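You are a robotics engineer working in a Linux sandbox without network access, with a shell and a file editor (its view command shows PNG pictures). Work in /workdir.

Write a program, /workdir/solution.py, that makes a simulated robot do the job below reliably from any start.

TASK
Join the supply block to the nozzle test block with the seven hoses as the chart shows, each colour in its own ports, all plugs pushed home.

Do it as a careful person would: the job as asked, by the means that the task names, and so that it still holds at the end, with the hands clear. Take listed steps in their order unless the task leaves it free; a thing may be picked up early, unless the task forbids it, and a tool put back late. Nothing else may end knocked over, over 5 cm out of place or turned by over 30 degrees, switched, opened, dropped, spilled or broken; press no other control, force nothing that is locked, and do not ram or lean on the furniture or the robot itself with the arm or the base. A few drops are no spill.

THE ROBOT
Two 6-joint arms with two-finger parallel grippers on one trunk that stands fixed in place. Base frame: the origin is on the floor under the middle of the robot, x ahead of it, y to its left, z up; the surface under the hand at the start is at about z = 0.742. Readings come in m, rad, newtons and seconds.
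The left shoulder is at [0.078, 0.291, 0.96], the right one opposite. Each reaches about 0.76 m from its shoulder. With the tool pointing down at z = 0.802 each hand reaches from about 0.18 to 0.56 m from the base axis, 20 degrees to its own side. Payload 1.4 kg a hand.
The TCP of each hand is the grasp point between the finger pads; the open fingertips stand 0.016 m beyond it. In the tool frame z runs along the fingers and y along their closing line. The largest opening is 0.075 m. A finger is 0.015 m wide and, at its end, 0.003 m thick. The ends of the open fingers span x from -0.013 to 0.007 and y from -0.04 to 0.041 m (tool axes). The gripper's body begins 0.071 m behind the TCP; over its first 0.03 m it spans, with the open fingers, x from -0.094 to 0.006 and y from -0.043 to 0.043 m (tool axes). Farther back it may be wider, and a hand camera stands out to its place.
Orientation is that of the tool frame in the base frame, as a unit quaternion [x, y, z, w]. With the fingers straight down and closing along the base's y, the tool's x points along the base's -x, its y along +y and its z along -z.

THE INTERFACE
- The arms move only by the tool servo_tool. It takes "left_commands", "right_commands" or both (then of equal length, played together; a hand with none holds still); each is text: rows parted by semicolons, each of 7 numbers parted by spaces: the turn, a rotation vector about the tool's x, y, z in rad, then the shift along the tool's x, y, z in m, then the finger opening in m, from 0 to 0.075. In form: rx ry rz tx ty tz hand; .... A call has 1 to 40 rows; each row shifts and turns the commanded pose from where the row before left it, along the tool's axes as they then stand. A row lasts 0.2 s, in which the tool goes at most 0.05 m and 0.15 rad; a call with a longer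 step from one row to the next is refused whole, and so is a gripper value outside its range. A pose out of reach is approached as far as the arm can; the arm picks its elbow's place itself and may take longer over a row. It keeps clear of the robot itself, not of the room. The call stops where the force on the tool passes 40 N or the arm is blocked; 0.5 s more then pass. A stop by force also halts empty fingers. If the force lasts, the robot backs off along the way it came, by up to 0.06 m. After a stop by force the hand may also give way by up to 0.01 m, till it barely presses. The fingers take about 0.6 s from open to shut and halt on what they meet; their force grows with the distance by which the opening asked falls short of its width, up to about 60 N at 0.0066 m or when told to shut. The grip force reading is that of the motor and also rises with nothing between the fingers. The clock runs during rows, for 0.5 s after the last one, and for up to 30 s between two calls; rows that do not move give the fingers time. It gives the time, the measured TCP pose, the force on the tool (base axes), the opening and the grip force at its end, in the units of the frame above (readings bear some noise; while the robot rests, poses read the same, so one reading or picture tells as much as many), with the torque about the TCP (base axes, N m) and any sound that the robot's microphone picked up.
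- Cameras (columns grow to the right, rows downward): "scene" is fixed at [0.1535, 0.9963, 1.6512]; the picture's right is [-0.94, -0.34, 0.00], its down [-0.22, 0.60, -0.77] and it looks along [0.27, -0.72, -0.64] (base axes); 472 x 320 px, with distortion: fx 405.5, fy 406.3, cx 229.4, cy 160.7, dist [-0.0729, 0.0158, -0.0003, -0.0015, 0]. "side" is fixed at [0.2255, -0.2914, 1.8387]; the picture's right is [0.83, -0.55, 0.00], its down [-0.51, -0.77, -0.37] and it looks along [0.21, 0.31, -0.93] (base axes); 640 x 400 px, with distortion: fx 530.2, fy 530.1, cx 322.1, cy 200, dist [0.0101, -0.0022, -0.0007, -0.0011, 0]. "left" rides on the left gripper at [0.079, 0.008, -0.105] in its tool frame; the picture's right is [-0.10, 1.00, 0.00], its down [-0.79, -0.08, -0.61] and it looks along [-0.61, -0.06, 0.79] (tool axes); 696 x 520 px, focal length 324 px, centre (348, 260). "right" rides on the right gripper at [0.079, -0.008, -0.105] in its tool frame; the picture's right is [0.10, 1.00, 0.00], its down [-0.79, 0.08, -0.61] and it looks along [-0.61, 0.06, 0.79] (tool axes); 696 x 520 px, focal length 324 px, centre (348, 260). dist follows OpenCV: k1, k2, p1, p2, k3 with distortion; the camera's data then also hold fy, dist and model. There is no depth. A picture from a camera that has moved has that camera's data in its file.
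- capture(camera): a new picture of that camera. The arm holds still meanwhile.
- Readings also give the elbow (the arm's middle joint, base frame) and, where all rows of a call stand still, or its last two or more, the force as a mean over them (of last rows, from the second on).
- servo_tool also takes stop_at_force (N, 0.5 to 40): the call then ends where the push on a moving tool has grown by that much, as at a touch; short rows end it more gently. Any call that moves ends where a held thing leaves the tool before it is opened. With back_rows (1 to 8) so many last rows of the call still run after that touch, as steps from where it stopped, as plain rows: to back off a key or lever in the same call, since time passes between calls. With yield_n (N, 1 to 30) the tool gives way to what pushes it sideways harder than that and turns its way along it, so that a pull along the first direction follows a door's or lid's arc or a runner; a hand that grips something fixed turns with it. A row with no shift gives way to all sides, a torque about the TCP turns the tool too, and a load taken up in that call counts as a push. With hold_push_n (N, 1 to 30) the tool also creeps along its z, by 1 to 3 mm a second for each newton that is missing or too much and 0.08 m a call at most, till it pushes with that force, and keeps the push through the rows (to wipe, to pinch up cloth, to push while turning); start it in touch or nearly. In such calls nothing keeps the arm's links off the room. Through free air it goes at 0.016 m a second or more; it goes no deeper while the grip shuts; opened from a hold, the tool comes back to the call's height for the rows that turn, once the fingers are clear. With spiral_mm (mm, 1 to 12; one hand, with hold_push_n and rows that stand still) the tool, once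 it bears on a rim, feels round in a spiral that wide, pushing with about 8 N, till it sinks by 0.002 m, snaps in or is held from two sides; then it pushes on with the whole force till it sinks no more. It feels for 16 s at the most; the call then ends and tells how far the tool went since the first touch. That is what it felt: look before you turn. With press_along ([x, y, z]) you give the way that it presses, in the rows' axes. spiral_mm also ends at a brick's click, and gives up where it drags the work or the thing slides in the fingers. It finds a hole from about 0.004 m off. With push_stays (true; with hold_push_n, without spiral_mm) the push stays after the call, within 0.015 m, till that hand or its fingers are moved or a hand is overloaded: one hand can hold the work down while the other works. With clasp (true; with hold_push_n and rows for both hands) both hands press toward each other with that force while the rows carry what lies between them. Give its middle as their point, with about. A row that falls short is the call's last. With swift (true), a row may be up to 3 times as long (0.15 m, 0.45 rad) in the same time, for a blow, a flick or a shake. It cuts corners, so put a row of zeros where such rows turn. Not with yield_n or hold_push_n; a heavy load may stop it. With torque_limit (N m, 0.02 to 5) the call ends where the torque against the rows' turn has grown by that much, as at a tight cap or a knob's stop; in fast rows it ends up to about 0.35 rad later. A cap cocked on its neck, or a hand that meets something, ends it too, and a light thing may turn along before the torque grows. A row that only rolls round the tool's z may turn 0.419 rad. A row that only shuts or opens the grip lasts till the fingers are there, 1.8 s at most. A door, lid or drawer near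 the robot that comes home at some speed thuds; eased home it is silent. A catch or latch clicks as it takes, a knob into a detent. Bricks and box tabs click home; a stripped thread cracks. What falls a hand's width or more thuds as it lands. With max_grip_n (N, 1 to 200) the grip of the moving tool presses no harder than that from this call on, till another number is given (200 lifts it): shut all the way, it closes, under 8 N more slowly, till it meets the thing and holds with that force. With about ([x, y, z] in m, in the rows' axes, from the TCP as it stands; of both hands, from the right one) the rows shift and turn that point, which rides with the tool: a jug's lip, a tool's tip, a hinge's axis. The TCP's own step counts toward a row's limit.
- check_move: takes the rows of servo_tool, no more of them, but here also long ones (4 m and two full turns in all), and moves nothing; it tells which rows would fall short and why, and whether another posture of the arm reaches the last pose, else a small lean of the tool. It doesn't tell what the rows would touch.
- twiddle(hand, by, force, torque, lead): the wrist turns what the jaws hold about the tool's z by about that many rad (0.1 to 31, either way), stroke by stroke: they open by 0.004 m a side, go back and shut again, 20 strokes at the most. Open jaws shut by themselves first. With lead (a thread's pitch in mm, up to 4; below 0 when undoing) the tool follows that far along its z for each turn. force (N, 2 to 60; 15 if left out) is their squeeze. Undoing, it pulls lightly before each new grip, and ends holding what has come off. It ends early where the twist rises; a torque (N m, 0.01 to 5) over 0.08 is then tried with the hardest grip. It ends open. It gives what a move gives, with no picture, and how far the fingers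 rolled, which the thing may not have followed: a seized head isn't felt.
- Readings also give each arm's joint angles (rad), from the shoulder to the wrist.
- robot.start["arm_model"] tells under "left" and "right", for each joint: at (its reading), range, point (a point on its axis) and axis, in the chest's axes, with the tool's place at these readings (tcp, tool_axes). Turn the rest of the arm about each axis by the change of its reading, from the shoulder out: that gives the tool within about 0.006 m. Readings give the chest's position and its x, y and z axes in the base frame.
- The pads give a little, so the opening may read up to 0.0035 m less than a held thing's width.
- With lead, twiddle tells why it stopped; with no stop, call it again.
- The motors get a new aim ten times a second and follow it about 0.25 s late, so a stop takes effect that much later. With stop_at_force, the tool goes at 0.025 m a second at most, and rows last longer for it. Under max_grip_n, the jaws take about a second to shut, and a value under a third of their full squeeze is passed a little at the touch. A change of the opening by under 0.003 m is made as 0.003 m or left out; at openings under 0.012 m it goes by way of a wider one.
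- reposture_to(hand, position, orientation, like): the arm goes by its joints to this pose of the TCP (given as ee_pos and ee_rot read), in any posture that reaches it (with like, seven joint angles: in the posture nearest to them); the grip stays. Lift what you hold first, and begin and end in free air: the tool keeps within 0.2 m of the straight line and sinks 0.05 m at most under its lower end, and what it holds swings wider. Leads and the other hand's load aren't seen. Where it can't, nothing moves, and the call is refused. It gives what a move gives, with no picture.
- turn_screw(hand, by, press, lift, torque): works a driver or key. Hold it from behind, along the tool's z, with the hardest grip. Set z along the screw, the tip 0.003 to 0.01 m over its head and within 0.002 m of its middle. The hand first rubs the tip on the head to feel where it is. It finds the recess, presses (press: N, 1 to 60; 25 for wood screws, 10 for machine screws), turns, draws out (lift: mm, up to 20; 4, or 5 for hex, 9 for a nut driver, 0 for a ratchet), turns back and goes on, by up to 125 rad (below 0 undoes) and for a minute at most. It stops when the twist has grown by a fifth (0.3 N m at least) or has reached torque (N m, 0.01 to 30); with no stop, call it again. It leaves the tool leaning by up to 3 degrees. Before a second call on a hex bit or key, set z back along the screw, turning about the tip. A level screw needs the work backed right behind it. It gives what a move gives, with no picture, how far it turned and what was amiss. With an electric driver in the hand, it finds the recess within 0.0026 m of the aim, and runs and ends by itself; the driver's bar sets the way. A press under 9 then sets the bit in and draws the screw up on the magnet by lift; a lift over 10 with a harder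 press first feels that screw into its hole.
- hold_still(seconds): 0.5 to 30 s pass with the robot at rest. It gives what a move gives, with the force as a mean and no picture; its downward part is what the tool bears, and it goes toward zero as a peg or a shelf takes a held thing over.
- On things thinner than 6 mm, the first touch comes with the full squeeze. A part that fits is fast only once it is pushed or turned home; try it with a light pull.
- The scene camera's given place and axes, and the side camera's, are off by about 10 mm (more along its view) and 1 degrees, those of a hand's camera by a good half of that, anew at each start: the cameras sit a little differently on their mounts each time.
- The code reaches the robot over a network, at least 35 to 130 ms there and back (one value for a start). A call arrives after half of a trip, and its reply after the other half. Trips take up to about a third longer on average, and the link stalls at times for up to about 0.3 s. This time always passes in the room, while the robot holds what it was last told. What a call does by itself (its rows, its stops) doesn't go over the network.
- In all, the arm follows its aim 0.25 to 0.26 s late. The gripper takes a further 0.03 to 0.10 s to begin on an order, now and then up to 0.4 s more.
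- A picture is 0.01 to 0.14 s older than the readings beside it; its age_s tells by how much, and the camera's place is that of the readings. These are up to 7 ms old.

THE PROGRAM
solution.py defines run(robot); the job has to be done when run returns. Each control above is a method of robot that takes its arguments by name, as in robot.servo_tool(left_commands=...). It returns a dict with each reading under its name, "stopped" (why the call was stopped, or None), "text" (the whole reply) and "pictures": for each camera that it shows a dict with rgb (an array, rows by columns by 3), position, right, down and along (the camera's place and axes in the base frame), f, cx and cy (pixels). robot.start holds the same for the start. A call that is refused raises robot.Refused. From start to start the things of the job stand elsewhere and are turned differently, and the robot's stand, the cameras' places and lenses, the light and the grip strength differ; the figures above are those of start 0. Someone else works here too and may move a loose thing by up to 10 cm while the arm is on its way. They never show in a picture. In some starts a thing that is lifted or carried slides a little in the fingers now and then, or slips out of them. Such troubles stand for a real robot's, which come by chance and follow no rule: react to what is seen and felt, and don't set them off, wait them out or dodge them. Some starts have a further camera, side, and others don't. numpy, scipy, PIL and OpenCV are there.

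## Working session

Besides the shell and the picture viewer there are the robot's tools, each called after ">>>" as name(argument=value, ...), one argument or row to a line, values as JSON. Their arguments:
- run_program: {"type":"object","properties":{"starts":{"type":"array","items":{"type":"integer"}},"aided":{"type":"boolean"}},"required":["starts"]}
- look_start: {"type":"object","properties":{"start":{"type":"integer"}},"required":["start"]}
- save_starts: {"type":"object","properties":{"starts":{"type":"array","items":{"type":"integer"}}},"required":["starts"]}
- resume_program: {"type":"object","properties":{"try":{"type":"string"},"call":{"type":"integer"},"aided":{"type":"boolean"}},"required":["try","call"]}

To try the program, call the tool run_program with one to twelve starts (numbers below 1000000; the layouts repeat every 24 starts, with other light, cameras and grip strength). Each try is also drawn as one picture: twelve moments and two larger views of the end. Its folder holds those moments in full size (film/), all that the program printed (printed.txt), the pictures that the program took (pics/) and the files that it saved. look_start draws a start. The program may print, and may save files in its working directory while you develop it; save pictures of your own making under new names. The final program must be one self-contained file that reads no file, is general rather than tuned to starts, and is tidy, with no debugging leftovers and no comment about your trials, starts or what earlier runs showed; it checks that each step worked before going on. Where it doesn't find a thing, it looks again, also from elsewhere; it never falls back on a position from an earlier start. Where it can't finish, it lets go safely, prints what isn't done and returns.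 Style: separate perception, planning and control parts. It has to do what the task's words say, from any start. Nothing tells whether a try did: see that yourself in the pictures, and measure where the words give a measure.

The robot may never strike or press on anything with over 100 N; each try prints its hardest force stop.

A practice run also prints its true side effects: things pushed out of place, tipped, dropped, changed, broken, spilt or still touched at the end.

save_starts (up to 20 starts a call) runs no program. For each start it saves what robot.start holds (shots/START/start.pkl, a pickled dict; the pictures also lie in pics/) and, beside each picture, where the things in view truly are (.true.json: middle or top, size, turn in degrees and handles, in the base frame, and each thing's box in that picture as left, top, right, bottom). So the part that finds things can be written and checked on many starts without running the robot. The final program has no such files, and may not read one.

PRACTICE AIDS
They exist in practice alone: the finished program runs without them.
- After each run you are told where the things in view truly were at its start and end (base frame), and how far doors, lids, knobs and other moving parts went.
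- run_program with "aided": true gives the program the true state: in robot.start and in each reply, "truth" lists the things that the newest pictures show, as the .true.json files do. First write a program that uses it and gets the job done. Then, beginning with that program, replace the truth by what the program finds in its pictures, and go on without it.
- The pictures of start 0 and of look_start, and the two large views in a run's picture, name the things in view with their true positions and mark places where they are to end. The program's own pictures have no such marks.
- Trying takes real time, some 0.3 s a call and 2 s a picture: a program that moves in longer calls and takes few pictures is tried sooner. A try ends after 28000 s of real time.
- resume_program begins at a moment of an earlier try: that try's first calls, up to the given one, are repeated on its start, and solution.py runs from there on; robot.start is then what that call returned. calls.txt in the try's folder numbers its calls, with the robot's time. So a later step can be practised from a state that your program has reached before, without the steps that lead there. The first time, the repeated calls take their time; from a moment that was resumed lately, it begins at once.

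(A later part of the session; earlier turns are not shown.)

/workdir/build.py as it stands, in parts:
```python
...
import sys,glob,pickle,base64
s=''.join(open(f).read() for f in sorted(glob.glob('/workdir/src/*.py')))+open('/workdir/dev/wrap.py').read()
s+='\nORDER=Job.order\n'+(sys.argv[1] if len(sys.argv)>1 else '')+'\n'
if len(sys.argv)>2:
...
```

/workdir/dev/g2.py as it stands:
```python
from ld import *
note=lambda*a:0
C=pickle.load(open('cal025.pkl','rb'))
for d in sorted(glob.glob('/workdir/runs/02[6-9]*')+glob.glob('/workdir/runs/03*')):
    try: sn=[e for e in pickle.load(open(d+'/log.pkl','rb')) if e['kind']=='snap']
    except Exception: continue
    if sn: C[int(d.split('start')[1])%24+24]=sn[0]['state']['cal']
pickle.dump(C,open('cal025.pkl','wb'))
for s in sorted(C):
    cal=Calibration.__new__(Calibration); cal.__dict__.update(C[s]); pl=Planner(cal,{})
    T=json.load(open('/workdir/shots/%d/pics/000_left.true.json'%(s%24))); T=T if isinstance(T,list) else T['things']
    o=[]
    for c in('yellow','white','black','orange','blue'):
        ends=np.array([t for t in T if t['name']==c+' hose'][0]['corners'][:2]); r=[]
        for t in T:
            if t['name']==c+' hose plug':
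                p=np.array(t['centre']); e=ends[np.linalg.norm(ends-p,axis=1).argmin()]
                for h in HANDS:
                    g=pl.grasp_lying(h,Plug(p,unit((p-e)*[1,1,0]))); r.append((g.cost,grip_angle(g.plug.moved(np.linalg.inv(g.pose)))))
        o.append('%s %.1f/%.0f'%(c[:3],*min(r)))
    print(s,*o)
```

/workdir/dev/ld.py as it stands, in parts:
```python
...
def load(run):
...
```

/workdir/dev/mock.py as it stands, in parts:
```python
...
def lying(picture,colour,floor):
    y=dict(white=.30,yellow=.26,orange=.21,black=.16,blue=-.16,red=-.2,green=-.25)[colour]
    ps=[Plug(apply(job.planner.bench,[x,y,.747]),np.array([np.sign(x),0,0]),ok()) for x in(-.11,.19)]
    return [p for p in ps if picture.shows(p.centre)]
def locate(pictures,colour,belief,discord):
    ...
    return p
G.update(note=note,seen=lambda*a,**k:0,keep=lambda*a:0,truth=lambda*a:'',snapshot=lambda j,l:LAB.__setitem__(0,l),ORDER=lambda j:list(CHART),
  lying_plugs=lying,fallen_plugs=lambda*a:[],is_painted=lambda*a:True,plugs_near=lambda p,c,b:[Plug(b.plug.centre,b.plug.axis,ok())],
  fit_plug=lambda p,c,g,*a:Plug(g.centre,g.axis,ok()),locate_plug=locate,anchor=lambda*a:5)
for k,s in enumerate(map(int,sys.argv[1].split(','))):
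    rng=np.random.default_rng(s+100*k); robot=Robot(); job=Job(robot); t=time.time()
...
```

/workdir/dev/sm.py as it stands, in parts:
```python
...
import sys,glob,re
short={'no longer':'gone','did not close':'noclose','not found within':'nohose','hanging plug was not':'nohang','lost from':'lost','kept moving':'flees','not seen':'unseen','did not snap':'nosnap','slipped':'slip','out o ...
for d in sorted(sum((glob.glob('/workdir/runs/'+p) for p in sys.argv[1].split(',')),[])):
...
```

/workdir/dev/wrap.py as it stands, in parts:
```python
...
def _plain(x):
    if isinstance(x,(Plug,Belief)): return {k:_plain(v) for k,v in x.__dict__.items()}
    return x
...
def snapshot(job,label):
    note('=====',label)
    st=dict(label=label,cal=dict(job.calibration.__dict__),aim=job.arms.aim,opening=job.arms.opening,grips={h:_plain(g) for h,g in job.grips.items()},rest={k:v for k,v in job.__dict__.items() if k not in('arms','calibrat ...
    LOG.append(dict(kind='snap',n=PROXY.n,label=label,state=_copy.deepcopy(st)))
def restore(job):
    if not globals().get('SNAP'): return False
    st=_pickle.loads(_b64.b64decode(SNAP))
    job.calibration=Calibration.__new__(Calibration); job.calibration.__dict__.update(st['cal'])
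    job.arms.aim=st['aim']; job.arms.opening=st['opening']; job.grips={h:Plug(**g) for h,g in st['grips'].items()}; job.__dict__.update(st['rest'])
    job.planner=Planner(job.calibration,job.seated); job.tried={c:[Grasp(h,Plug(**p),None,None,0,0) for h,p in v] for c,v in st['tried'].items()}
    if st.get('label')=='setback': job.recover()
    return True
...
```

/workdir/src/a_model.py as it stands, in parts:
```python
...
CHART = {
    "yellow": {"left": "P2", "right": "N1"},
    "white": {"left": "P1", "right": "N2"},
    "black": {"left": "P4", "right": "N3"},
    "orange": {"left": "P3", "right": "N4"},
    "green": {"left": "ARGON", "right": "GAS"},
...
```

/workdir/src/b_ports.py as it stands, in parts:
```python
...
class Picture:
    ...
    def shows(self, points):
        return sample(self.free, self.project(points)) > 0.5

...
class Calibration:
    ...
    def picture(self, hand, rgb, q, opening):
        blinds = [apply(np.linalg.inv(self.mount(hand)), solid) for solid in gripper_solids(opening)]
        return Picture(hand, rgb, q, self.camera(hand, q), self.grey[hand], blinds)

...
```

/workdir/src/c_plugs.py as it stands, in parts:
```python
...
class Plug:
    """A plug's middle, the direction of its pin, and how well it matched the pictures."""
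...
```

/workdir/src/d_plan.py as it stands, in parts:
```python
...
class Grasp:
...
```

```bash
cd /workdir; cat src/d_plan.py; cat dev/ld.py; cat ed.py; cat dev/lg.sh dev/fv.py dev/pc.py
```

```text
# ======================================================================================
# Planning
# ======================================================================================

GRIP_POINT = np.array([0.0022, 0.0, 0.0105])  # where a plug's middle is to be in the tool frame
# Degrees from the fingers to the pin for plugging in. With less the gripper's body is in the
# hose's way, with more its camera meets the table.
GRIP_ANGLE = 54.0
HOVER = 0.013  # of a pin over its port


def grip_angle(grip):
    return np.degrees(np.arctan2(grip.axis[0], grip.axis[2]))


def grasp_poses(plug, angles, directions):
    """Tool poses that hold the plug at these grip angles, the fingers coming in these directions."""
    angles = np.radians(angles)[..., None]
    ahead = unit(directions - (directions @ plug.axis)[..., None] * plug.axis) * np.sign(angles)
    x = np.sin(angles) * plug.axis - np.cos(angles) * ahead
    z = np.cos(angles) * plug.axis + np.sin(angles) * ahead
    axes = np.stack([x, np.cross(z, x), z], axis=-1)
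    return frame(axes, plug.centre - axes @ GRIP_POINT)


def upright_pose(grip, heading, tip):
    """The tool pose at that heading in which the held plug points straight down, its tip there."""
    axes = attitude(0.0, grip_angle(grip))
    axes = turn(2, np.radians(heading)) @ swing_to(axes @ grip.axis, -UP) @ axes
    return frame(axes, tip - axes @ grip.tip)


def dangle(poses, grip):
    """Where the free plug hangs when the other is held in the air."""
    leaving = -poses[..., :3, :3] @ grip.axis
    slope, slopes = np.degrees(np.arcsin(leaving[..., 2:])), [-90, -45, 0, 45, 90]
    out = np.interp(slope, slopes, [0.0, 0.07, 0.12, 0.14, 0.138])
    down = np.interp(slope, slopes, [0.3, 0.275, 0.23, 0.183, 0.141])
    return apply(poses, grip.centre) + out * unit(leaving * [1, 1, 0]) - down * UP


def hand_spheres(opening):
    """Spheres that cover the fingers, the gripper's body, the wrist and the camera."""
    shares = np.array([(i, j, 8 - i - j) for i in range(9) for j in range(9 - i)]) / 8
    outer = np.vstack([shares @ [[5, 2.6, 16], [7.5, 31, -68], [-93, 15, -56]], [-13, 4, 2]]) / 1000
    finger = np.vstack([outer, outer * [1, 0, 1]]) + [0.0, max(opening, 2 * BARREL_RADIUS) / 2, 0.0]
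    body = np.column_stack(grid(np.linspace(-0.094, 0.007, 5), np.linspace(-0.045, 0.045, 5), [-0.071, -0.1]))
    rest = np.array([[0.086, 0, -0.114, 0.015], [0.045, 0, -0.115, 0.008],
                     [-0.044, 0, -0.125, 0.035], [-0.044, 0, -0.166, 0.042]])
    points = np.vstack([finger, finger * [1, -1, 1], body, rest[:, :3]])
    return points, np.append(np.zeros(len(points) - len(rest)), rest[:, 3])


def hands_gap(pose, opening, other_poses, other_opening):
    """The room between one hand and the other in each of its poses."""
    (points, radii), (others, other_radii) = hand_spheres(opening), hand_spheres(other_opening)
    points, others = apply(pose, points), apply(other_poses, others)
    gaps = cKDTree(points).query(others, distance_upper_bound=0.1)[0]
    for point, radius in zip(points[radii > 0], radii[radii > 0]):
        gaps = np.minimum(gaps, np.linalg.norm(others - point, axis=-1) - radius)
    return (gaps - other_radii).min(axis=-1)


def box_distance(points, boxes):
    """The distance to the nearest of some boxes; negative inside one."""
    least = np.inf
    for low, high in boxes:
        beyond = np.maximum(np.array(low) - points, points - np.array(high))
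        least = np.minimum(least, np.linalg.norm(np.maximum(beyond, 0), axis=-1)
                           + np.minimum(beyond.max(axis=-1), 0))
    return least


def shortfall(value, wanted):
    return np.maximum(wanted - value, 0)


@dataclass
class Grasp:
    hand: str
    plug: Plug
    pose: np.ndarray
    back: np.ndarray  # the direction from which the fingers come
    opening: float
    cost: float


class Planner:
    """Chooses poses and ways that the arms reach and that keep clear of the things around."""

    # From the middle of the ports: the blocks, the cones behind them, the chart, the next bench.
    BENCH = [([-0.13, 0.042, 0], [0.13, 0.126, BLOCK_TOP]), ([-0.13, -0.126, 0], [0.13, -0.042, BLOCK_TOP]),
             ([0.145, 0.054, 0], [0.21, 0.114, 0.82]), ([0.145, -0.114, 0], [0.21, -0.054, 0.82]),
             ([0.22, -0.24, 0], [0.6, 0.2, 0.86]), ([0.26, -0.24, 0], [0.6, 0.24, 1.05]),
             ([0.04, 0.32, 0], [0.26, 0.5, 0.88]), ([-0.1, 0.36, 0], [0.6, 0.9, 0.82])]
    # In the base frame: the table, and the robot's own plate, mast and shoulders.
    TABLE = [([0.1, -1, 0], [1.2, 1, TABLE_Z])]
    BODY = [([-0.1, -0.46, 0.79], [0.162, 0.46, 0.862]), ([-0.1, -0.04, 0], [0.01, 0.04, 2]),
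            ([-0.1, 0.24, 0.8], [0.12, 0.36, 1.0]), ([-0.1, -0.36, 0.8], [0.12, -0.24, 1.0])]

    def __init__(self, calibration, seated):
        self.calibration = calibration
        self.seated = seated

    @property
    def bench(self):
        x, y, yaw = self.calibration.rows.mean(axis=0)
        return frame(turn(2, yaw), [x, y, 0.0])

    def floor(self):
        """Closely spaced points on the table and on the blocks' tops."""
        points = np.column_stack(grid(np.arange(0.1, 0.8, 0.002), np.arange(-0.5, 0.5, 0.002), [TABLE_Z]))
        points[box_distance(apply(np.linalg.inv(self.bench), points), self.BENCH[:2]) < 0, 2] = BLOCK_TOP
        return points

    def arches(self):
        """Points on the seated plugs, and on their hoses up to the top of the arch."""
        angle, points = np.linspace(0, np.pi / 2, 15)[:, None], []
        for index, colour in self.seated.items():
            port = self.calibration.ports[index]
            middle = np.mean([self.calibration.port(hand, colour) for hand in HANDS], axis=0)
            points += [port + 0.008 * UP, port + 0.02 * UP,
                       middle + (port - middle) * np.cos(angle) + (0.034 + 0.098 * np.sin(angle)) * UP]
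        return np.vstack(points)

    def room(self, points):
        """The distance from points to the nearest thing that must not be touched."""
        bench = self.bench
        room = np.minimum(box_distance((points - bench[:3, 3]) @ bench[:3, :3], self.BENCH),
                          box_distance(points, self.TABLE + self.BODY))
        if self.seated:
            room = np.minimum(room, cKDTree(self.arches()).query(points, distance_upper_bound=0.08)[0] - BARREL_RADIUS)
        return room

    def clearance(self, poses, opening, tips=True):
        """The room round the hand in each pose, with or without its fingertips."""
        points, radii = hand_spheres(opening)
        counted = tips | (points[:, 2] < -0.01)
        return (self.room(apply(poses, points[counted])) - radii[counted]).min(axis=-1)

    def reach(self, hand, poses):
        return joint_room(self.calibration.joints(hand, poses))

    def overlook(self, hand, target, heading, tilt, distance):
        """A pose that views the target, from farther off where the hand would else be near a thing."""
        poses = np.array([view_pose(hand, target, heading, tilt, distance + more) for more in (0.0, 0.03, 0.06, 0.1)])
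        return poses[shortfall(self.clearance(poses, WIDE_OPEN), 0.025).argmin()]

    def grasp_lying(self, hand, plug, tried):
        """The best way to take up a loose plug: unlike those tried, and if it can be, fit for plugging in."""
        flat = abs(plug.axis[2]) < 0.5
        if abs(plug.axis[2]) < 0.14:
            plug = Plug(plug.centre, unit(plug.axis * [1, 1, 0]))
        angles, rolls, skews = grid([GRIP_ANGLE + 3, 68, 80, 92, 105, -75, -90, -105] + [25, 40, -25, -45] * (not flat),
                                    np.radians(np.arange(-24, 25, 6) if flat else np.arange(-180, 180, 20)),
                                    np.radians(np.arange(-16, 17, 8) if flat else [0]))
        ahead = rotation(rolls[:, None] * plug.axis) @ unit(plug.axis * plug.axis[2] - UP + [1e-4, 0, 0])
        # The closing fingers turn a plug that lies a little askew between them.
        poses = frame(turn(2, skews), plug.centre - turn(2, skews) @ plug.centre) @ grasp_poses(plug, angles, ahead)
        back = -ahead if flat else -poses[:, :3, 2]
        reach = np.minimum(self.reach(hand, poses), self.reach(hand, shifted(poses, 0.06 * back)))
        cost = (1.0 * (angles != GRIP_ANGLE + 3) + 1.0 * (angles < 0) + 0.004 * abs(abs(angles) - 75)
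                + 4 * poses[:, 2, 1]**2 + 4 * skews**2 + 3 * shortfall(reach, 0.15) + 100 * (reach < 0.03) + (not flat)
                + 100 * shortfall(self.clearance(shifted(poses, 0.05 * back), 0.044), 0.006))
        for old in tried:
            if np.linalg.norm(old.plug.centre - plug.centre) < 0.03:
                cost += 0.7 + 0.8 * (degrees_between(poses[:, :3, 2], old.pose[:3, 2]) < 10)
        grasps = []
        # A narrow opening slips in between the plug and a hose that lies against it.
        for opening in (0.019,) if len(tried) % 2 else (0.028, 0.022):
            # Once below a block's top, a fingertip may slide down its side.
            total = (cost + 50 * (0.028 - opening) * (1 + 5 * abs(skews))
                     + 400 * shortfall(self.clearance(poses, opening, tips=False), 0.003)
                     + 400 * shortfall(self.clearance(shifted(poses, 0.025 * back), opening), 0.006)
                     + 60 * shortfall(self.clearance(shifted(poses, 0.006 * UP), opening), 0.003))
            best = total.argmin()
            grasps.append(Grasp(hand, plug, poses[best], back[best], opening, total[best]))
        return min(grasps, key=lambda grasp: grasp.cost)

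    def grasp_hanging(self, hand, plug, holder_pose, angle):
        """The pose in which to hold a plug that hangs from the other hand, at about that grip angle."""
        facing = turn(2, np.radians(-98 * SIDE[hand]))[:, 0]
        rolls, changes = grid(np.radians(np.arange(-120, 121, 5)), [0, 15, -15, 30, -30])
        angles = np.sign(angle) * np.maximum(abs(angle) + changes, min(abs(angle), GRIP_ANGLE))
        directions = rotation(rolls[:, None] * plug.axis) @ unit(facing - (facing @ plug.axis) * plug.axis)
        poses = grasp_poses(plug, angles, directions)
        trouble = (10 * shortfall(self.reach(hand, poses), 0.2)
                   + 100 * shortfall(self.clearance(poses, WIDE_OPEN), 0.015)
                   + 100 * shortfall(hands_gap(holder_pose, 0.0, poses, WIDE_OPEN), 0.02))
        best = np.argmin(trouble + 0.005 * degrees_between(directions, facing) + 0.04 * abs(changes))
        if trouble[best] > 1.7:
            raise Setback("the hanging plug can't be reached")
        return poses[best]

    def presentation(self, hand, grip, heading=-82.0):
        """The pose from which the free plug hangs over the blocks, within the other hand's reach."""
        meeting = np.array([0.37, -0.02 * SIDE[hand], 0.963])
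        # Tilted further, the hose would fall over backward.
        tilts = np.linspace(0.0, np.clip(grip_angle(grip) % 360 - 9, 0, 84), 25)
        poses = frame(attitude(SIDE[hand] * heading, tilts), np.zeros(3))
        poses = shifted(poses, meeting - dangle(poses, grip))
        return poses[np.argmin(0.001 * tilts + shortfall(self.reach(hand, poses), 0.25))]

    def resting_place(self, hand):
        """A plug as it lies when that hand has laid its hose down beside the blocks."""
        centre = apply(self.bench, [-0.13, 0.25 * SIDE[hand], TABLE_Z + BARREL_RADIUS])
        return Plug(np.maximum(centre, [0.27, -1, 0]), -self.bench[:3, 0])

    def hoist(self, hand, plug):
        """The pose that raises a lying hose over its own length."""
        place = (plug.centre - 0.08 * plug.axis) * [1, 1, 0] + 1.1 * UP
        out = place - shoulder(hand)
        heading, distance = np.arctan2(out[1], out[0]), np.hypot(out[0], out[1])
        tilts, distances = grid(np.arange(10.0, 61.0, 5.0), np.arange(0.25, 0.55, 0.02))
        places = shoulder(hand) + np.outer(distances, turn(2, heading)[:, 0]) + out[2] * UP
        poses = frame(attitude(np.degrees(heading), tilts), places)
        cost = 0.002 * tilts + abs(distances - distance) + 3 * shortfall(self.reach(hand, poses), 0.2)
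        return poses[cost.argmin()]

    def plugging_heading(self, hand, grip, port):
        """The heading at which to plug in: from outside the block, with little load on the wrist.

        The robot has to accept the pose that is commanded for pressing, far though that is from the true one.
        """
        headings = SIDE[hand] * np.arange(-125.0, -54.0, 2.5)
        poses = upright_pose(grip, headings, port)
        q = np.nan_to_num(self.calibration.joints(hand, poses))
        lever = levers(hand, q, grip.tip)
        pressed, (points, radii) = q - 35 * lever / STIFFNESS, hand_spheres(0.0)
        off_body = (box_distance(apply(forward(hand, pressed), points), self.BODY) - radii).min(axis=-1)
        reach = np.minimum(joint_room(q), joint_room(pressed))
        cost = (0.01 * abs(SIDE[hand] * headings + 87) + 10 * shortfall(reach, 0.15) + 100 * (reach < 0)
                + 40 * shortfall(0.115, abs(lever[:, 3:]).max(axis=1))
                + 100 * shortfall(self.clearance(poses, 0.0), 0.008) + 100 * shortfall(off_body, 0.005))
        return headings[cost.argmin()]

    def watch_pose(self, hand, port, worker_pose, holding, picture):
        """The pose from which a hand watches the other at a port, across that one's line of sight."""
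        side, opening = SIDE[hand], 0.0 if holding else 0.03
        x, y, z, headings, tilts = grid(np.arange(-0.12, 0.11, 0.02), side * np.arange(0.09, 0.18, 0.02),
                                        np.arange(0.04, 0.19, 0.02), side * np.arange(-110, 1, 10),
                                        np.arange(10, 53, 7))
        poses = frame(attitude(headings, tilts), port + np.column_stack([x, y, z]))
        cameras = poses @ self.calibration.mount(hand)
        sight = port - cameras[:, :3, 3]
        around = port + np.column_stack(grid(np.linspace(-0.021, 0.021, 4), [-0.016, 0.016], [0.0, 0.022, 0.044]))
        hidden = 1 - sample(picture.free, pixels(apply(np.linalg.inv(cameras), around))).mean(axis=1)
        crossing = degrees_between(sight * [1, 1, 0], worker_pose[:3, 2] * [1, 1, 0])
        span = np.linalg.norm(poses[:, :3, 3] - worker_pose[:3, 3], axis=1)
        cost = (4 * np.linalg.norm(sight, axis=1) + 10 * hidden + ((crossing - 138) / 25)**2
                + ((degrees_between(sight, -UP) - 65) / 30)**2
                + (degrees_between(sight, cameras[:, :3, 2]) / 75)**2
                + 10 * shortfall(self.reach(hand, poses), 0.15)
                + holding * (30 * shortfall(0.17, span) + 10 * shortfall(span, 0.12) + 0.01 * shortfall(tilts, 40)))
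        best = np.argsort(cost)[:500]
        poses, sight = poses[best], unit(sight[best])
        line = port + 0.01 * UP - sight[:, None] * np.arange(0.02, 0.2, 0.008)[:, None]
        cost = (cost[best] + 100 * shortfall(self.room(line).min(axis=1), 0.011)
                + 150 * shortfall(self.clearance(poses, opening), 0.018)
                + 150 * shortfall(hands_gap(worker_pose, 0.03, poses, opening), 0.025))
        note("watch cost %.2f" % cost.min(), x[best][cost.argmin()].round(2), y[best][cost.argmin()].round(2), z[best][cost.argmin()].round(2), headings[best][cost.argmin()], tilts[best][cost.argmin()])  # dev
        return poses[cost.argmin()]

    def way(self, hand, start, goal, opening):
        """Joint angles from start to goal: straight if there is room, else in a bow."""
        share = np.linspace(0, 1, 25)[:, None]
        first, last = forward(hand, start), forward(hand, goal)
        twist = Rotation.from_matrix(last[:3, :3] @ first[:3, :3].T).as_rotvec()
        straight = frame(rotation(share * twist) @ first[:3, :3], (1 - share) * first[:3, 3] + share * last[:3, 3])
        by_joints = forward(hand, (1 - share) * start + share * goal)
        outward = unit(np.array([-0.4, SIDE[hand], 0.7]))
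        hops = [0 * UP] + [size * way for size in (0.02, 0.05, 0.1, 0.16) for way in (UP, outward)]
        ways = []
        for hop, poses in product(hops, (straight, by_joints)):
            path = inverse(hand, shifted(poses, hop * np.sqrt(4 * share * (1 - share))))
            if joint_room(path).min() > -0.02 and abs(np.diff(path, axis=0)).max() < 0.3:
                room = self.clearance(self.calibration.tool(hand, path), opening)
                lack = shortfall(room, np.interp(share[:, 0], [0, 0.25, 0.75, 1],
                                                 np.minimum([room[0], 1, 1, room[-1]], 0.015)) - 0.003)
                ways.append((lack.max() + 0.05 * np.linalg.norm(hop), len(ways), path))
                if not lack.any():
                    break
        if ways and min(ways)[0] > 0.009: note("tight way", hand, "%.3f %d" % min(ways)[:2])  # dev
        if not ways or min(ways)[0] > 0.015:
            raise Setback("there is no free way")
        return min(ways)[2]

    def ways(self, starts, goals, openings):
        """Ways for both hands; one goes ahead of the other where they would else meet."""
        paths = {hand: self.way(hand, starts[hand], goal, openings[hand]) for hand, goal in goals.items()}
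        if len(paths) == 1:
            return paths
        options = []
        for delays in ((0, 0), (0, 10), (10, 0), (0, 24), (24, 0)):
            timed = {hand: np.pad(paths[hand], ((delay, max(delays) - delay), (0, 0)), "edge")
                     for hand, delay in zip(HANDS, delays)}
            left, right = (self.calibration.tool(hand, timed[hand]) for hand in HANDS)
            gap = min(hands_gap(one, openings["left"], other, openings["right"])
                      for one, other in zip(left[1:-1:2], right[1:-1:2]))
            options.append((-gap, len(options), timed))
            if gap > 0.015:
                break
        if len(options) > 1: note("gaps", np.array([-o[0] for o in options]))  # dev
        return min(options)[2]


def view_pose(hand, target, heading, tilt, distance):
    """A tool pose whose camera has the target in the free part of its picture, as far as in reach."""
    axes, slope = attitude(SIDE[hand] * heading, tilt), np.radians(74 - tilt)
    camera = target - distance * turn(2, np.radians(SIDE[hand] * heading)) @ [np.cos(slope), 0, -np.sin(slope)]
    pose = frame(axes, camera - axes @ CAMERA_MOUNT[hand][:3, 3])
    x, y, lifts = grid(np.arange(-0.14, 0.15, 0.02), np.arange(-0.14, 0.15, 0.02), np.radians([0, 6, 12, 18]))
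    poses = shifted(pose @ frame(turn(1, -lifts), np.zeros(3)), np.column_stack([x, y, 0 * x]))
    cost = np.hypot(x, y) + 0.4 * lifts + 3 * shortfall(joint_room(inverse(hand, poses)), 0.25)
    return poses[cost.argmin()]


import pickle,glob,cv2,numpy as np,json,os,sys
sys.path.insert(0,'/workdir')
np.set_printoptions(precision=4,suppress=True,linewidth=170)
from mont import mont
for _f in sorted(glob.glob('/workdir/src/*.py')): exec(compile(open(_f).read(),_f,'exec'),globals())
def load(run):
    d='/workdir/runs/'+run
    L=pickle.load(open(d+'/log.pkl','rb'))
    caps=[e for e in L if e['kind']=='capture']
    fs=[f for f in sorted(glob.glob(d+'/pics/*.png'),key=lambda f:int(os.path.basename(f).split('_')[0])) if not os.path.basename(f).startswith('000')]
    fs=fs[len(fs)-len(caps):]
    for e,f in zip(caps,fs): e['file']=f
    cal=None
    for e in L:
        if e['kind']=='cal':
            cal=Calibration.__new__(Calibration); cal.__dict__.update(e['state'])
    return L,caps,cal
def rgb(e): return np.ascontiguousarray(cv2.imread(e['file'])[...,::-1])
def crop(p,x,label='',size=150,span=.032):
    c=p.local(x.centre); a=x.axis@p.camera[:3,:3]; n=unit(np.cross(a,c)); w=np.cross(n,a); w*=-np.sign((w@c)*(a@c))
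    uv=pixels(c+OUTLINE@np.array([a,n,w])); m=pixels(c); r=span*FOCAL/c[2]; k=size/(2*r)
    M=np.array([[k,0,size/2-k*m[0]],[0,k,size/2-k*m[1]]])
    im=cv2.warpAffine(np.ascontiguousarray(p.rgb[...,::-1]),M,(size,size),flags=cv2.INTER_CUBIC)
    for u in (uv-m)*k+size/2: cv2.circle(im,tuple((u*8).astype(int).tolist()),5,(255,0,255),-1,cv2.LINE_AA,3)
    cv2.putText(im,label,(2,12),0,.42,(0,255,255),1); return im
import glob
def _f(k): return glob.glob('/workdir/src/%s_*.py'%k)[0]
def rep(k,a,b,n=1):
    s=open(_f(k)).read(); assert s.count(a)>=1 and (n==0 or s.count(a)==n),(s.count(a),a); open(_f(k),'w').write(s.replace(a,b))
def span(k,a,b,new):
    s=open(_f(k)).read(); i=s.index(a); j=s.index(b,i+1) if b else len(s); open(_f(k),'w').write(s[:i]+new+s[j:])
#!/bin/bash
# lg.sh run from to [pattern]
awk -v a=$2 -v b=$3 '{n=substr($1,2)+0; if(n>=a&&n<=b)print}' /workdir/runs/${1/_/_start}/out.txt | grep -E "${4:-.}" | sed -E 's/ +/ /g; s/\[ /[/g; s/ t[0-9]+\]/]/' | cut -c1-${5:-140}
"""fv.py scale cols run:n,n,... : pictures captured right after these calls"""
from ld import *
ims=[];lab=[]
for a in sys.argv[3:]:
    run,ns=a.split(':'); L,caps,_=load(run.replace('_','_start'))
    for n in ns.split(','):
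        for e in caps:
            if e['n']==int(n.rstrip('lr')): ims.append(e['file']); lab.append('%s %s %s'%(run,n,e['hand']))
mont(ims,int(sys.argv[2]),'/workdir/v/a.png',float(sys.argv[1]),labels=lab)
"""pc.py run:n,n ... big crops of sightings, raw and marked"""
from ev import *
ims=[]
for a in sys.argv[1:]:
    run,ns=a.split(':'); ns=list(map(int,ns.split(',')))
    for v,pics,cal in events(run.replace('_','_start')):
        if v['n'] in ns:
            for p in pics():
                x=Plug(**v['plug']); ims.append(crop(p,x,'%s %d %s %.2f'%(run,v['n'],p.hand[0],x.score),260,.036))
mont(ims,4,'/workdir/v/a.png')
```

```bash
cd /workdir; export OMP_NUM_THREADS=1
python3 - <<'E'
import re
def r(f,a,b):
    s=open(f).read(); assert a in s,(f,a); open(f,'w').write(s.replace(a,b))
r('dev/wrap.py',"[(g.hand,_plain(g.plug)) for g in v]","[(g.hand,_plain(g.plug),g.pose) for g in v]")
r('dev/wrap.py',"[Grasp(h,Plug(**p),None,None,0,0) for h,p in v]","[Grasp(h,Plug(**p),(r or [np.eye(4)])[0],None,0,0) for h,p,*r in v]")
r('dev/mock.py',"if picture.shows(p.centre)]","if picture.shows(p.centre) and p.score>0 and np.linalg.norm(floor-p.centre,axis=1).min()<.02]")
r('dev/mock.py',"ORDER=lambda j:list(CHART)","ORDER=Job.order")
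r('dev/g2.py',"[1,1,0])));","[1,1,0])),[]);")
r('dev/sm.py',"'stopped':'STOP'","'no free':'noway','refused':'REFUSED','stopped':'STOP'")
E
cd dev; (python3 g2.py | head -30) ; (python3 mock.py 24,26,35 0 | head -30 | cut -c1-160) & (python3 mock.py 25,28,27 0.04 | head -30| cut -c1-160); wait
```

```text
24 yel 0.1/57 whi 1.0/80 bla 1.2/105 ora 1.0/80 blu 1.0/80
25 yel 0.4/57 whi 0.1/57 bla 0.7/59 ora 0.1/57 blu 0.4/58
26 yel 0.1/57 whi 0.1/57 bla 2.1/75 ora 0.1/57 blu 1.8/78
27 yel 1.0/80 whi 0.1/57 bla 1.1/60 ora 1.0/80 blu 1.1/92
28 yel 0.5/57 whi 1.1/80 bla 0.2/58 ora 0.4/58 blu 2.2/92
29 yel 0.1/57 whi 1.0/80 bla 0.6/59 ora 0.1/57 blu 1.1/92
30 yel 0.1/57 whi 0.1/57 bla 0.1/57 ora 1.0/80 blu 0.2/58
31 yel 0.3/58 whi 0.1/57 bla 0.4/57 ora 0.1/57 blu 0.3/58
32 yel 0.1/57 whi 1.0/80 bla 0.1/57 ora 0.1/57 blu 2.6/98
33 yel 0.1/57 whi 1.1/92 bla 1.0/80 ora 0.1/57 blu 0.4/57
34 yel 0.1/57 whi 0.1/57 bla 0.7/59 ora 0.1/57 blu 0.1/57
35 yel 0.1/57 whi 0.1/57 bla 0.1/57 ora 0.1/57 blu 0.4/57
36 yel 0.2/57 whi 0.3/57 bla 1.1/80 ora 1.0/80 blu 1.0/80
37 yel 0.1/57 whi 0.1/57 bla 5.8/95 ora 0.1/57 blu 0.7/59
38 yel 0.1/57 whi 1.0/80 bla 1.9/92 ora 1.0/80 blu 0.4/57
40 yel 0.1/57 whi 1.0/80 bla 0.6/59 ora 0.4/59 blu 0.2/58
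41 yel 0.1/57 whi 0.1/57 bla 2.4/-73 ora 0.1/57 blu 0.1/57
42 yel 0.1/57 whi 0.1/57 bla 0.4/57 ora 0.1/57 blu 2.1/92
43 yel 0.1/57 whi 0.1/57 bla 2.1/87 ora 0.2/58 blu 0.4/57
44 yel 0.1/57 whi 0.1/57 bla 1.0/80 ora 0.4/58 blu 1.0/80
45 yel 0.1/57 whi 0.1/57 bla 1.2/105 ora 0.1/57 blu 0.2/58
The yellow hose: the plug did not snap in.
The yellow hose: the plug did not snap in.
The yellow hose: the plug did not snap in.
The yellow hose: the plug did not snap in.
t390 setback LIMITt of reachput_down:404 leave_hanging:201 travel:37
The yellow hose: a pose is out of reach.
t395 setback LIMITt of reachput_down:404 leave_hanging:201 travel:37
The yellow hose: a pose is out of reach.
t400 setback LIMITt of reachput_down:404 leave_hanging:201 travel:37
The yellow hose: a pose is out of reach.
The yellow hose: the plug did not snap in.
The yellow hose: the plug did not snap in.
The yellow hose: the plug did not snap in.
The yellow hose: the plug did not snap in.
t778 setback LIMITt of reachput_down:404 leave_hanging:201 travel:37
The yellow hose: a pose is out of reach.
t783 setback LIMITt of reachput_down:404 leave_hanging:201 travel:37
The yellow hose: a pose is out of reach.
t788 setback LIMITt of reachput_down:404 leave_hanging:201 travel:37
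The yellow hose: a pose is out of reach.
t870 held white LIMITt of reachconnect:389 plug_in:319 travel:37
The white hose: a pose is out of reach.
t930 held white tight way left 0.010 10
t938 held white tight way left 0.017 10
The white hose: there is no free way.
t943 held white LIMITt of reachconnect:389 plug_in:307 take_places:301 travel:37
The white hose: a pose is out of reach.
t948 held white LIMITt of reachconnect:389 plug_in:307 take_places:301 travel:37
The white hose: a pose is out of reach.
The yellow hose: the plug did not snap in.
The yellow hose: the hanging plug was lost from sight.
The yellow hose: the plug did not snap in.
The yellow hose: the plug did not snap in.
t316 setback LIMITt of reachput_down:404 leave_hanging:201 travel:37
The yellow hose: a pose is out of reach.
t320 setback LIMITt of reachput_down:404 leave_hanging:201 travel:37
The yellow hose: a pose is out of reach.
t325 setback LIMITt of reachput_down:404 leave_hanging:201 travel:37
The yellow hose: a pose is out of reach.
The yellow hose: the plug did not snap in.
The yellow hose: the plug did not snap in.
The yellow hose: the hanging plug was lost from sight.
The yellow hose: a plug slipped from the fingers.
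t696 held white LIMITt of reachconnect:389 plug_in:319 travel:37
The white hose: a pose is out of reach.
t772 held white tight way left 0.018 10
The white hose: there is no free way.
t777 held white LIMITt of reachconnect:389 plug_in:307 take_places:301 travel:37
The white hose: a pose is out of reach.
t782 held white LIMITt of reachconnect:389 plug_in:307 take_places:301 travel:37
The white hose: a pose is out of reach.
t787 setback LIMITt of reachput_down:404 leave_hanging:201 travel:37
The white hose: a pose is out of reach.
t791 setback LIMITt of reachput_down:404 leave_hanging:201 travel:37
The white hose: a pose is out of reach.
t796 setback LIMITt of reachput_down:404 leave_hanging:201 travel:37
The white hose: a pose is out of reach.
t800 held white LIMITt of reachconnect:389 plug_in:307 take_places:301 travel:37
The white hose: a pose is out of reach.Traceback (most recent call last):
  File "/workdir/dev/mock.py", line 53, in <module>
    job.planner=Planner(cal,job.seated); job.work(); print(s,job.planner.bench[:2,3].round(2),'seated',len(job.seated),'t%.0f'%robot.t,'cpu %.0f'%(time.time()-t))
                                         ~~~~~~~~^^
  File "/workdir/src/f_job.py", line 450, in work
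    self.attend(colour)
    ~~~~~~~~~~~^^^^^^^^
  File "/workdir/src/f_job.py", line 424, in attend
    step(colour)
    ~~~~^^^^^^^^
  File "/workdir/src/f_job.py", line 404, in put_down
    self.leave_hanging(OTHER[self.tried[colour][-1].hand])
                             ~~~~~~~~~~~~~~~~~~^^^^
IndexError: list index out of range
Traceback (most recent call last):
  File "/workdir/dev/mock.py", line 53, in <module>
    job.planner=Planner(cal,job.seated); job.work(); print(s,job.planner.bench[:2,3].round(2),'seated',len(job.seated),'t%.0f'%robot.t,'cpu %.0f'%(time.time()-t))
                                         ~~~~~~~~^^
  File "/workdir/src/f_job.py", line 452, in work
    self.inspect()
    ~~~~~~~~~~~~^^
  File "/workdir/src/f_job.py", line 439, in inspect
    self.travel({**self.REST, hand: self.planner.overlook(hand, middle + 0.02 * UP, heading, 35, 0.22)})
    ~~~~~~~~~~~^^^^^^^^^^^^^^^^^^^^^^^^^^^^^^^^^^^^^^^^^^^^^^^^^^^^^^^^^^^^^^^^^^^^^^^^^^^^^^^^^^^^^^^^^
  File "/workdir/src/f_job.py", line 38, in travel
    self.arms.glide(self.planner.ways(self.arms.aim, goals, self.arms.opening), pace, settle)
    ~~~~~~~~~~~~~~~^^^^^^^^^^^^^^^^^^^^^^^^^^^^^^^^^^^^^^^^^^^^^^^^^^^^^^^^^^^^^^^^^^^^^^^^^^
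  File "/workdir/src/e_control.py", line 97, in glide
    self.must_play(rows)
    ~~~~~~~~~~~~~~^^^^^^
  File "/workdir/src/e_control.py", line 81, in must_play
    raise Setback("the arm was stopped on its way")
Setback: the arm was stopped on its way
```

```bash
cd /workdir; for r in 49 51 54 56; do dev/lg.sh 031_$r 0 9999 'seated' 70 | awk '{printf "%s %s %s %s %s %s %s| ", $1,substr($3,1,3),$4,$5,$6,$7,substr($8,1,1)} NR%7==0{print ""}' | sed -E 's/\| \[[0-9]+\]/|/g' | cut -c1-220; echo; done
```

```text
[541] yel 0.65 [-1.1 0.6 11.6] T| whi 0.43 [-0.8 0.3 12.1] T| bla 0.70 [-0.3 0.2 12.7] T| ora 0.65 [-0.9 0.5 12. ]| gre 0.68 [0.2 0.7 11.9] T| blu 0.67 [0.1 0.5 12.2] T| red 0.52 [-0.1 0.8 12.1] T| 
[544] yel 0.66 [-1.5 0.3 11.2] T| whi 0.41 [-0.6 0.1 12.1] T| bla 0.69 [-0.9 0.1 12.3] T| ora 0.63 [-1.4 0.5 11.3] T| gre 0.67 [-0.2 0.9 12. ]| blu 0.68 [-0.4 0.6 12.1] T| red 0.50 [-0.5 0.8 12. ]| 
[547] yel 0.64 [1.4 1.7 11.4] T| whi 0.42 [1.3 2.1 11.4] T| bla 0.71 [1.5 0.9 11.5] T| ora 0.63 [1.1 0.7 12.1] T| gre 0.67 [1.1 0.8 10.9] T| blu 0.69 [1.6 0.8 11.1] T| red 0.52 [0.9 1.1 10.9] F| 
[550] yel 0.59 [-2. 0.3 11.7] T| whi 0.41 [-1.7 0.2 12.3] T| bla 0.57 [-1.3 -0.1 12.3] T| ora 0.64 [-0.9 -0.4 12.3] T| gre 0.69 [-0.8 -0.6 12.4] T| blu 0.68 [-0.5 -0.8 12.2] T| red 0.65 [0.1 -0.4 12.4] T| 
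[553] yel 0.59 [-2.2 0.4 10.6] T| whi 0.47 [-1.8 0.5 11.6] T| bla 0.55 [-1.9 0. 11.4] T| ora 0.61 [-1.6 -0.4 11.7] T| gre 0.65 [-1.6 -0.6 11.8] T| blu 0.66 [-1.2 -0.9 11.7] T| red 0.64 [-0.8 -0.8 12.2] T| 
[556] yel 0.58 [-0.5 -1. 11.8] T| whi 0.45 [-0.3 -1. 11.9] T| bla 0.60 [0. -1.1 11.7] T| ora 0.66 [0.5 -0.9 11.8] T| gre 0.69 [0.3 -0.9 11.7] T| blu 0.64 [0.2 -1. 11.6] T| red 0.64 [0.8 -0.5 11.6] T| 

[603] yel 0.68 [-0.9 0.4 11.9] T| whi 0.42 [-0.9 -0.4 12.6] T| bla 0.69 [-0.6 -0.5 13.4] T| ora 0.65 [-1. 0.4 12. ]| gre 0.66 [-0.2 0.2 12.7] T| blu 0.67 [-0.4 0. 12.8] T| red 0.51 [-0.4 0.2 12.7] T| 
[606] yel 0.65 [-1.2 0.3 11.3] T| whi 0.34 [-1.6 0.2 10.8] T| bla 0.68 [-1.2 -0.5 12.6] T| ora 0.66 [-1.4 0.2 11.5] T| gre 0.66 [-0.5 0.5 12.4] T| blu 0.64 [-0.7 0.2 12.3] T| red 0.51 [-0.7 0.3 12.4] T| 
[609] yel 0.64 [0.7 2. 10.9] T| whi 0.40 [0.6 2.1 10.8] T| bla 0.72 [0.6 0.4 12.3] T| ora 0.64 [0.5 1.1 11.6] T| gre 0.66 [0.2 0.5 12.1] T| blu 0.69 [0.5 0.6 11.9] T| red 0.51 [0.2 0.6 12. ]| 
[612] yel 0.55 [-1.7 -0.2 11.4] T| whi 0.43 [-1.7 0.7 12.8] T| bla 0.53 [-1. 0.2 12.7] T| ora 0.56 [-1.2 -0.4 12.2] T| gre 0.60 [-0.7 -0.5 12.4] T| blu 0.63 [-0.5 -0.4 12.5] T| red 0.62 [0.3 0.1 12.7] T| 
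[615] yel 0.54 [-2.4 -0.2 9.8] T| whi 0.46 [-2. 0.9 11.9] T| bla 0.52 [-1.6 0.6 12.1] T| ora 0.58 [-1.8 0.1 11.9] T| gre 0.60 [-1.4 -0.2 12.2] T| blu 0.60 [-1.2 -0.5 12.1] T| red 0.63 [-0.6 -0.4 12.6] T| 
[618] yel 0.53 [0.1 -1.6 11.3] T| whi 0.48 [0. -1.3 11.6] T| bla 0.56 [0.7 -1. 11.6] T| ora 0.61 [0. -1.3 11.5] T| gre 0.62 [0.4 -1. 11.4] T| blu 0.61 [0.4 -0.8 11.5] T| red 0.61 [1. -0.2 11.5] T| 

[657] yel 0.65 [-0.6 1.6 10.8] T| whi 0.37 [-0.6 1.1 11.3] T| bla 0.70 [0.1 0.7 12. ]| ora 0.65 [-0.2 1.9 10.6] T| gre 0.67 [0.1 1. 11.6] T| blu 0.69 [0.4 0.8 11.8] T| red 0.55 [-0.1 1.2 11.5] T| 
[660] yel 0.65 [-2.2 -0. 11. ]| whi 0.31 [-1.6 -0.5 11.6] T| bla 0.67 [-1.3 -0. 12.3] T| ora 0.68 [-1.6 0.7 11. ]| gre 0.64 [-0.7 0.9 12. ]| blu 0.68 [-0.8 0.4 12.1] T| red 0.57 [-1. 0.7 12. ]| 
[663] yel 0.66 [0.3 0.8 12.1] T| whi 0.39 [-0.3 1.3 11.5] T| bla 0.71 [0.5 0.6 12. ]| ora 0.65 [0.3 1.3 11.5] T| gre 0.67 [0.2 1. 11.5] T| blu 0.70 [0.6 0.6 11.8] T| red 0.57 [0. 1.2 11.4] T| 
[666] yel 0.56 [-2.2 -0.2 11.1] T| whi 0.43 [-1.8 0. 11.9] T| bla 0.54 [-1.9 0.1 12.3] T| ora 0.62 [-1.5 -0.7 11.9] T| gre 0.65 [-1.2 -0.8 12. ]| blu 0.63 [-0.9 -1. 11.9] T| red 0.62 [-1.1 -0.9 12.4] T| 
[669] yel 0.58 [-2.4 -0.4 9.7] T| whi 0.47 [-1.4 0.2 11.8] T| bla 0.49 [-2. 0.6 11.8] T| ora 0.61 [-1.7 -0.4 11.6] T| gre 0.62 [-1.4 -0.6 11.8] T| blu 0.62 [-1. -1. 11.7] T| red 0.61 [-1.6 -0.8 12.3] T| 
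[672] yel 0.57 [0.2 -1.3 11.8] T| whi 0.43 [0.5 -1.4 11.6] T| bla 0.59 [0.4 -0.9 11.9] T| ora 0.66 [0.8 -1.1 11.5] T| gre 0.67 [0.7 -1. 11.4] T| blu 0.64 [0.5 -1.1 11.2] T| red 0.65 [0.5 -0.9 11.5] T| 

[587] yel 0.63 [0.1 2.4 10.3] T| whi 0.41 [-0.3 2. 10.5] T| bla 0.67 [0.4 1.8 11. ]| ora 0.63 [0.4 0.9 12. ]| gre 0.67 [0.5 1.7 10.8] T| blu 0.69 [0.2 1.7 10.9] T| red 0.53 [0.4 1.7 10.9] T| 
[590] yel 0.66 [-1.5 0.6 10.9] T| whi 0.37 [-1.1 -0.2 11.8] T| bla 0.66 [-0.9 0.8 11.7] T| ora 0.65 [-1.4 0.7 11.1] T| gre 0.69 [-0.2 1.1 11.9] T| blu 0.69 [-0.9 0.7 11.8] T| red 0.54 [-0.5 1.1 11.9] T| 
[593] yel 0.62 [0.9 0.9 12.2] T| whi 0.43 [0.1 2.1 10.9] T| bla 0.70 [0.8 1.7 10.9] T| ora 0.62 [0.5 1.9 10.8] T| gre 0.68 [0.7 1.7 10.5] T| blu 0.71 [0.6 1.6 10.9] T| red 0.55 [0.7 1.9 10.4] T| 
[596] yel 0.56 [-2.4 0.8 11.9] T| whi 0.46 [-2.1 0.8 12.7] T| bla 0.56 [-2. 0.4 12.7] T| ora 0.57 [-1.6 -0.3 12.5] T| gre 0.67 [-1.3 -0.1 13. ]| blu 0.67 [-1. -0.2 13.1] T| red 0.64 [-0.7 -0.6 12.7] T| 
[599] yel 0.55 [-1.6 1.4 12.4] T| whi 0.45 [-1.2 1.3 13.2] T| bla 0.54 [-1.4 0.9 12.7] T| ora 0.58 [-1. 0.1 12.5] T| gre 0.65 [-1.1 0.2 12.7] T| blu 0.67 [-0.8 0. 12.8] T| red 0.63 [-0.4 -0.3 12.7] T| 
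[602] yel 0.55 [0. -1. 12.] T| whi 0.42 [0.5 -1.2 11.8] T| bla 0.60 [0.2 -1.1 11.8] T| ora 0.61 [0.5 -1.2 11.6] T| gre 0.63 [0.5 -0.7 11.9] T| blu 0.67 [0.5 -0.6 11.9] T| red 0.61 [0.4 -0.8 11.7] T| 
```

```bash
cd /workdir/dev; export OMP_NUM_THREADS=1; timeout 40 python3 -u mock.py 24 0 v 2>&1 | head -24 | cut -c1-130
```

```text
t7 hose yellow best cost 0.26 left
t16 hose yellow pick left angle 57 open 0.028 cost 0.26 [6.8 0.1 4.2] roll 0.00
t35 held yellow watch cost 1.08 -0.04 -0.11 0.08 30.0 45
t35 held yellow plug in left heading -87.5
t41 held yellow nudge [0. 0. 0.] aim 57.1 0 0
t46 held yellow nudge [6.  0.1 0. ] aim 60.5 0 0
t51 held yellow nudge [12.   0.3  0. ] aim 61.9 0 0
t56 held yellow nudge [18.   0.4  0. ] aim 62.2 0 0
t61 held yellow nudge [24.   0.5  0. ] aim 62.3 0 0
t66 held yellow nudge [30.   0.6  0. ] aim 62.3 0 0
t71 held yellow nudge [36.   0.7  0. ] aim 62.3 0 0
t76 held yellow nudge [42.   0.8  0. ] aim 62.3 0 0
t81 held yellow nudge [48.   0.9  0. ] aim 62.3 0 0
t87 held yellow nudge [54.  1.  0.] aim 62.3 0 0
t93 held yellow nudge [60.   1.1  0. ] aim 62.2 0 0
t99 held yellow nudge [66.   1.2  0. ] aim 62.2 0 0
t105 held yellow SETBACK the plug did not snap in
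The yellow hose: the plug did not snap in.
t129 held yellow watch cost 1.05 -0.02 -0.11 0.06 20.0 38
t129 held yellow plug in left heading -87.5
t134 held yellow nudge [0. 0. 0.] aim 54.0 0 0
t139 held yellow nudge [6.  0.1 0. ] aim 57.5 0 0
t144 held yellow nudge [12.   0.3  0. ] aim 59.0 0 0
t149 held yellow nudge [18.   0.4  0. ] aim 59.4 0 0
```

```bash
cd /workdir/dev; export OMP_NUM_THREADS=1; sed -i 's/^for k,s in enumerate(map(int/Job.pressing=lambda s,h,q,f:np.tile(q,(len(f),1))\nfor k,s in enumerate(map(int/' mock.py;  timeout 40 python3 -u mock.py 24 0 v 2>&1 | head -12 | cut -c1-130
```

```text
t7 hose yellow best cost 0.26 left
t16 hose yellow pick left angle 57 open 0.028 cost 0.26 [6.8 0.1 4.2] roll 0.00
t35 held yellow watch cost 1.08 -0.04 -0.11 0.08 30.0 45
t35 held yellow plug in left heading -87.5
t41 held yellow nudge [0. 0. 0.] aim 57.1 0 0
t48 held yellow stroke [0 0 0] 
t52 held yellow watch cost 1.17 -0.08 0.09 0.08 -50.0 52
t52 held yellow plug in right heading 87.5
t57 held yellow nudge [0. 0. 0.] aim 54.0 0 0
t64 held yellow stroke [0 0 0] 
t73 hose white best cost 0.49 left
t82 hose white pick left angle 57 open 0.028 cost 0.49 [ 6.8 -0.   4.2] roll 0.00
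```

```bash
cd /workdir/dev; export OMP_NUM_THREADS=1; cat > tz.py <<'E'
"""tz.py run : changes of true z of plugs near ports"""
import pickle,sys,glob,numpy as np
for d in sorted(glob.glob('/workdir/runs/'+sys.argv[1].replace('_','_start'))):
    L=pickle.load(open(d+'/log.pkl','rb')); last={}; o=[]
    for e in L:
        for t in e.get('r',{}).get('truth',[]) or []:
            if t['name'].endswith('plug') and .783<t['centre'][2]<.80:
                k=(t['name'].split()[0],round(t['centre'][1]/.03)); z=round(t['centre'][2]*1000)
                if k in last and last[k]!=z: o.append('%d:%s y%.3f %d'%(e['n'],k[0][:3],t['centre'][1],z))
                if z==787 or k in last: last[k]=z
    print(d[-11:],o[:12])
E
python3 tz.py '031*' | cut -c1-250; cd ..; python3 dev/sm.py '031*55' | cut -c1-500
```

```text
031_start48 ['239:bla y0.057 794', '242:bla y0.057 787']
031_start49 []
031_start50 ['651:yel y-0.214 788']
031_start51 ['331:bla y0.055 796', '336:bla y0.057 795', '339:bla y0.057 787']
031_start52 []
031_start53 []
031_start54 ['251:bla y0.106 796', '256:bla y0.107 795', '259:bla y0.107 787', '322:bla y0.107 795', '325:bla y0.107 787']
031_start55 ['234:bla y-0.043 795', '237:bla y-0.043 787', '335:ora y-0.043 794', '338:ora y-0.043 787', '591:bla y-0.044 790']
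031_start56 ['255:bla y0.107 794', '258:bla y0.107 787', '329:bla y0.107 794', '332:bla y0.107 787']
031_start57 []
031_start58 []
031_start59 []
031_start55: | yellow@54 phL.!R.! | white@96 phL.!R.! | black@138 phL.!R.!.!...!.! <nosnap@208>  POP@217 UhL.!R.! | orange@251 phL.!R.!.!.!.! <nosnap@309>  POP@318 UhL.!R.! | green@352 phL.!R.! | blue@394 p <noclose@403> p <noclose@419> p <noclose@441> p <noclose@472> p <noclose@506> p <noclose@546> ~(b) <STOP@588>  <nohose@630>  | red@632 phh | if s.t-s.t0>globals().get('TMAX',1e9): raise SystemError('time limit') | SystemError: time limit | TypeError: catching classes that do not inherit from 
```

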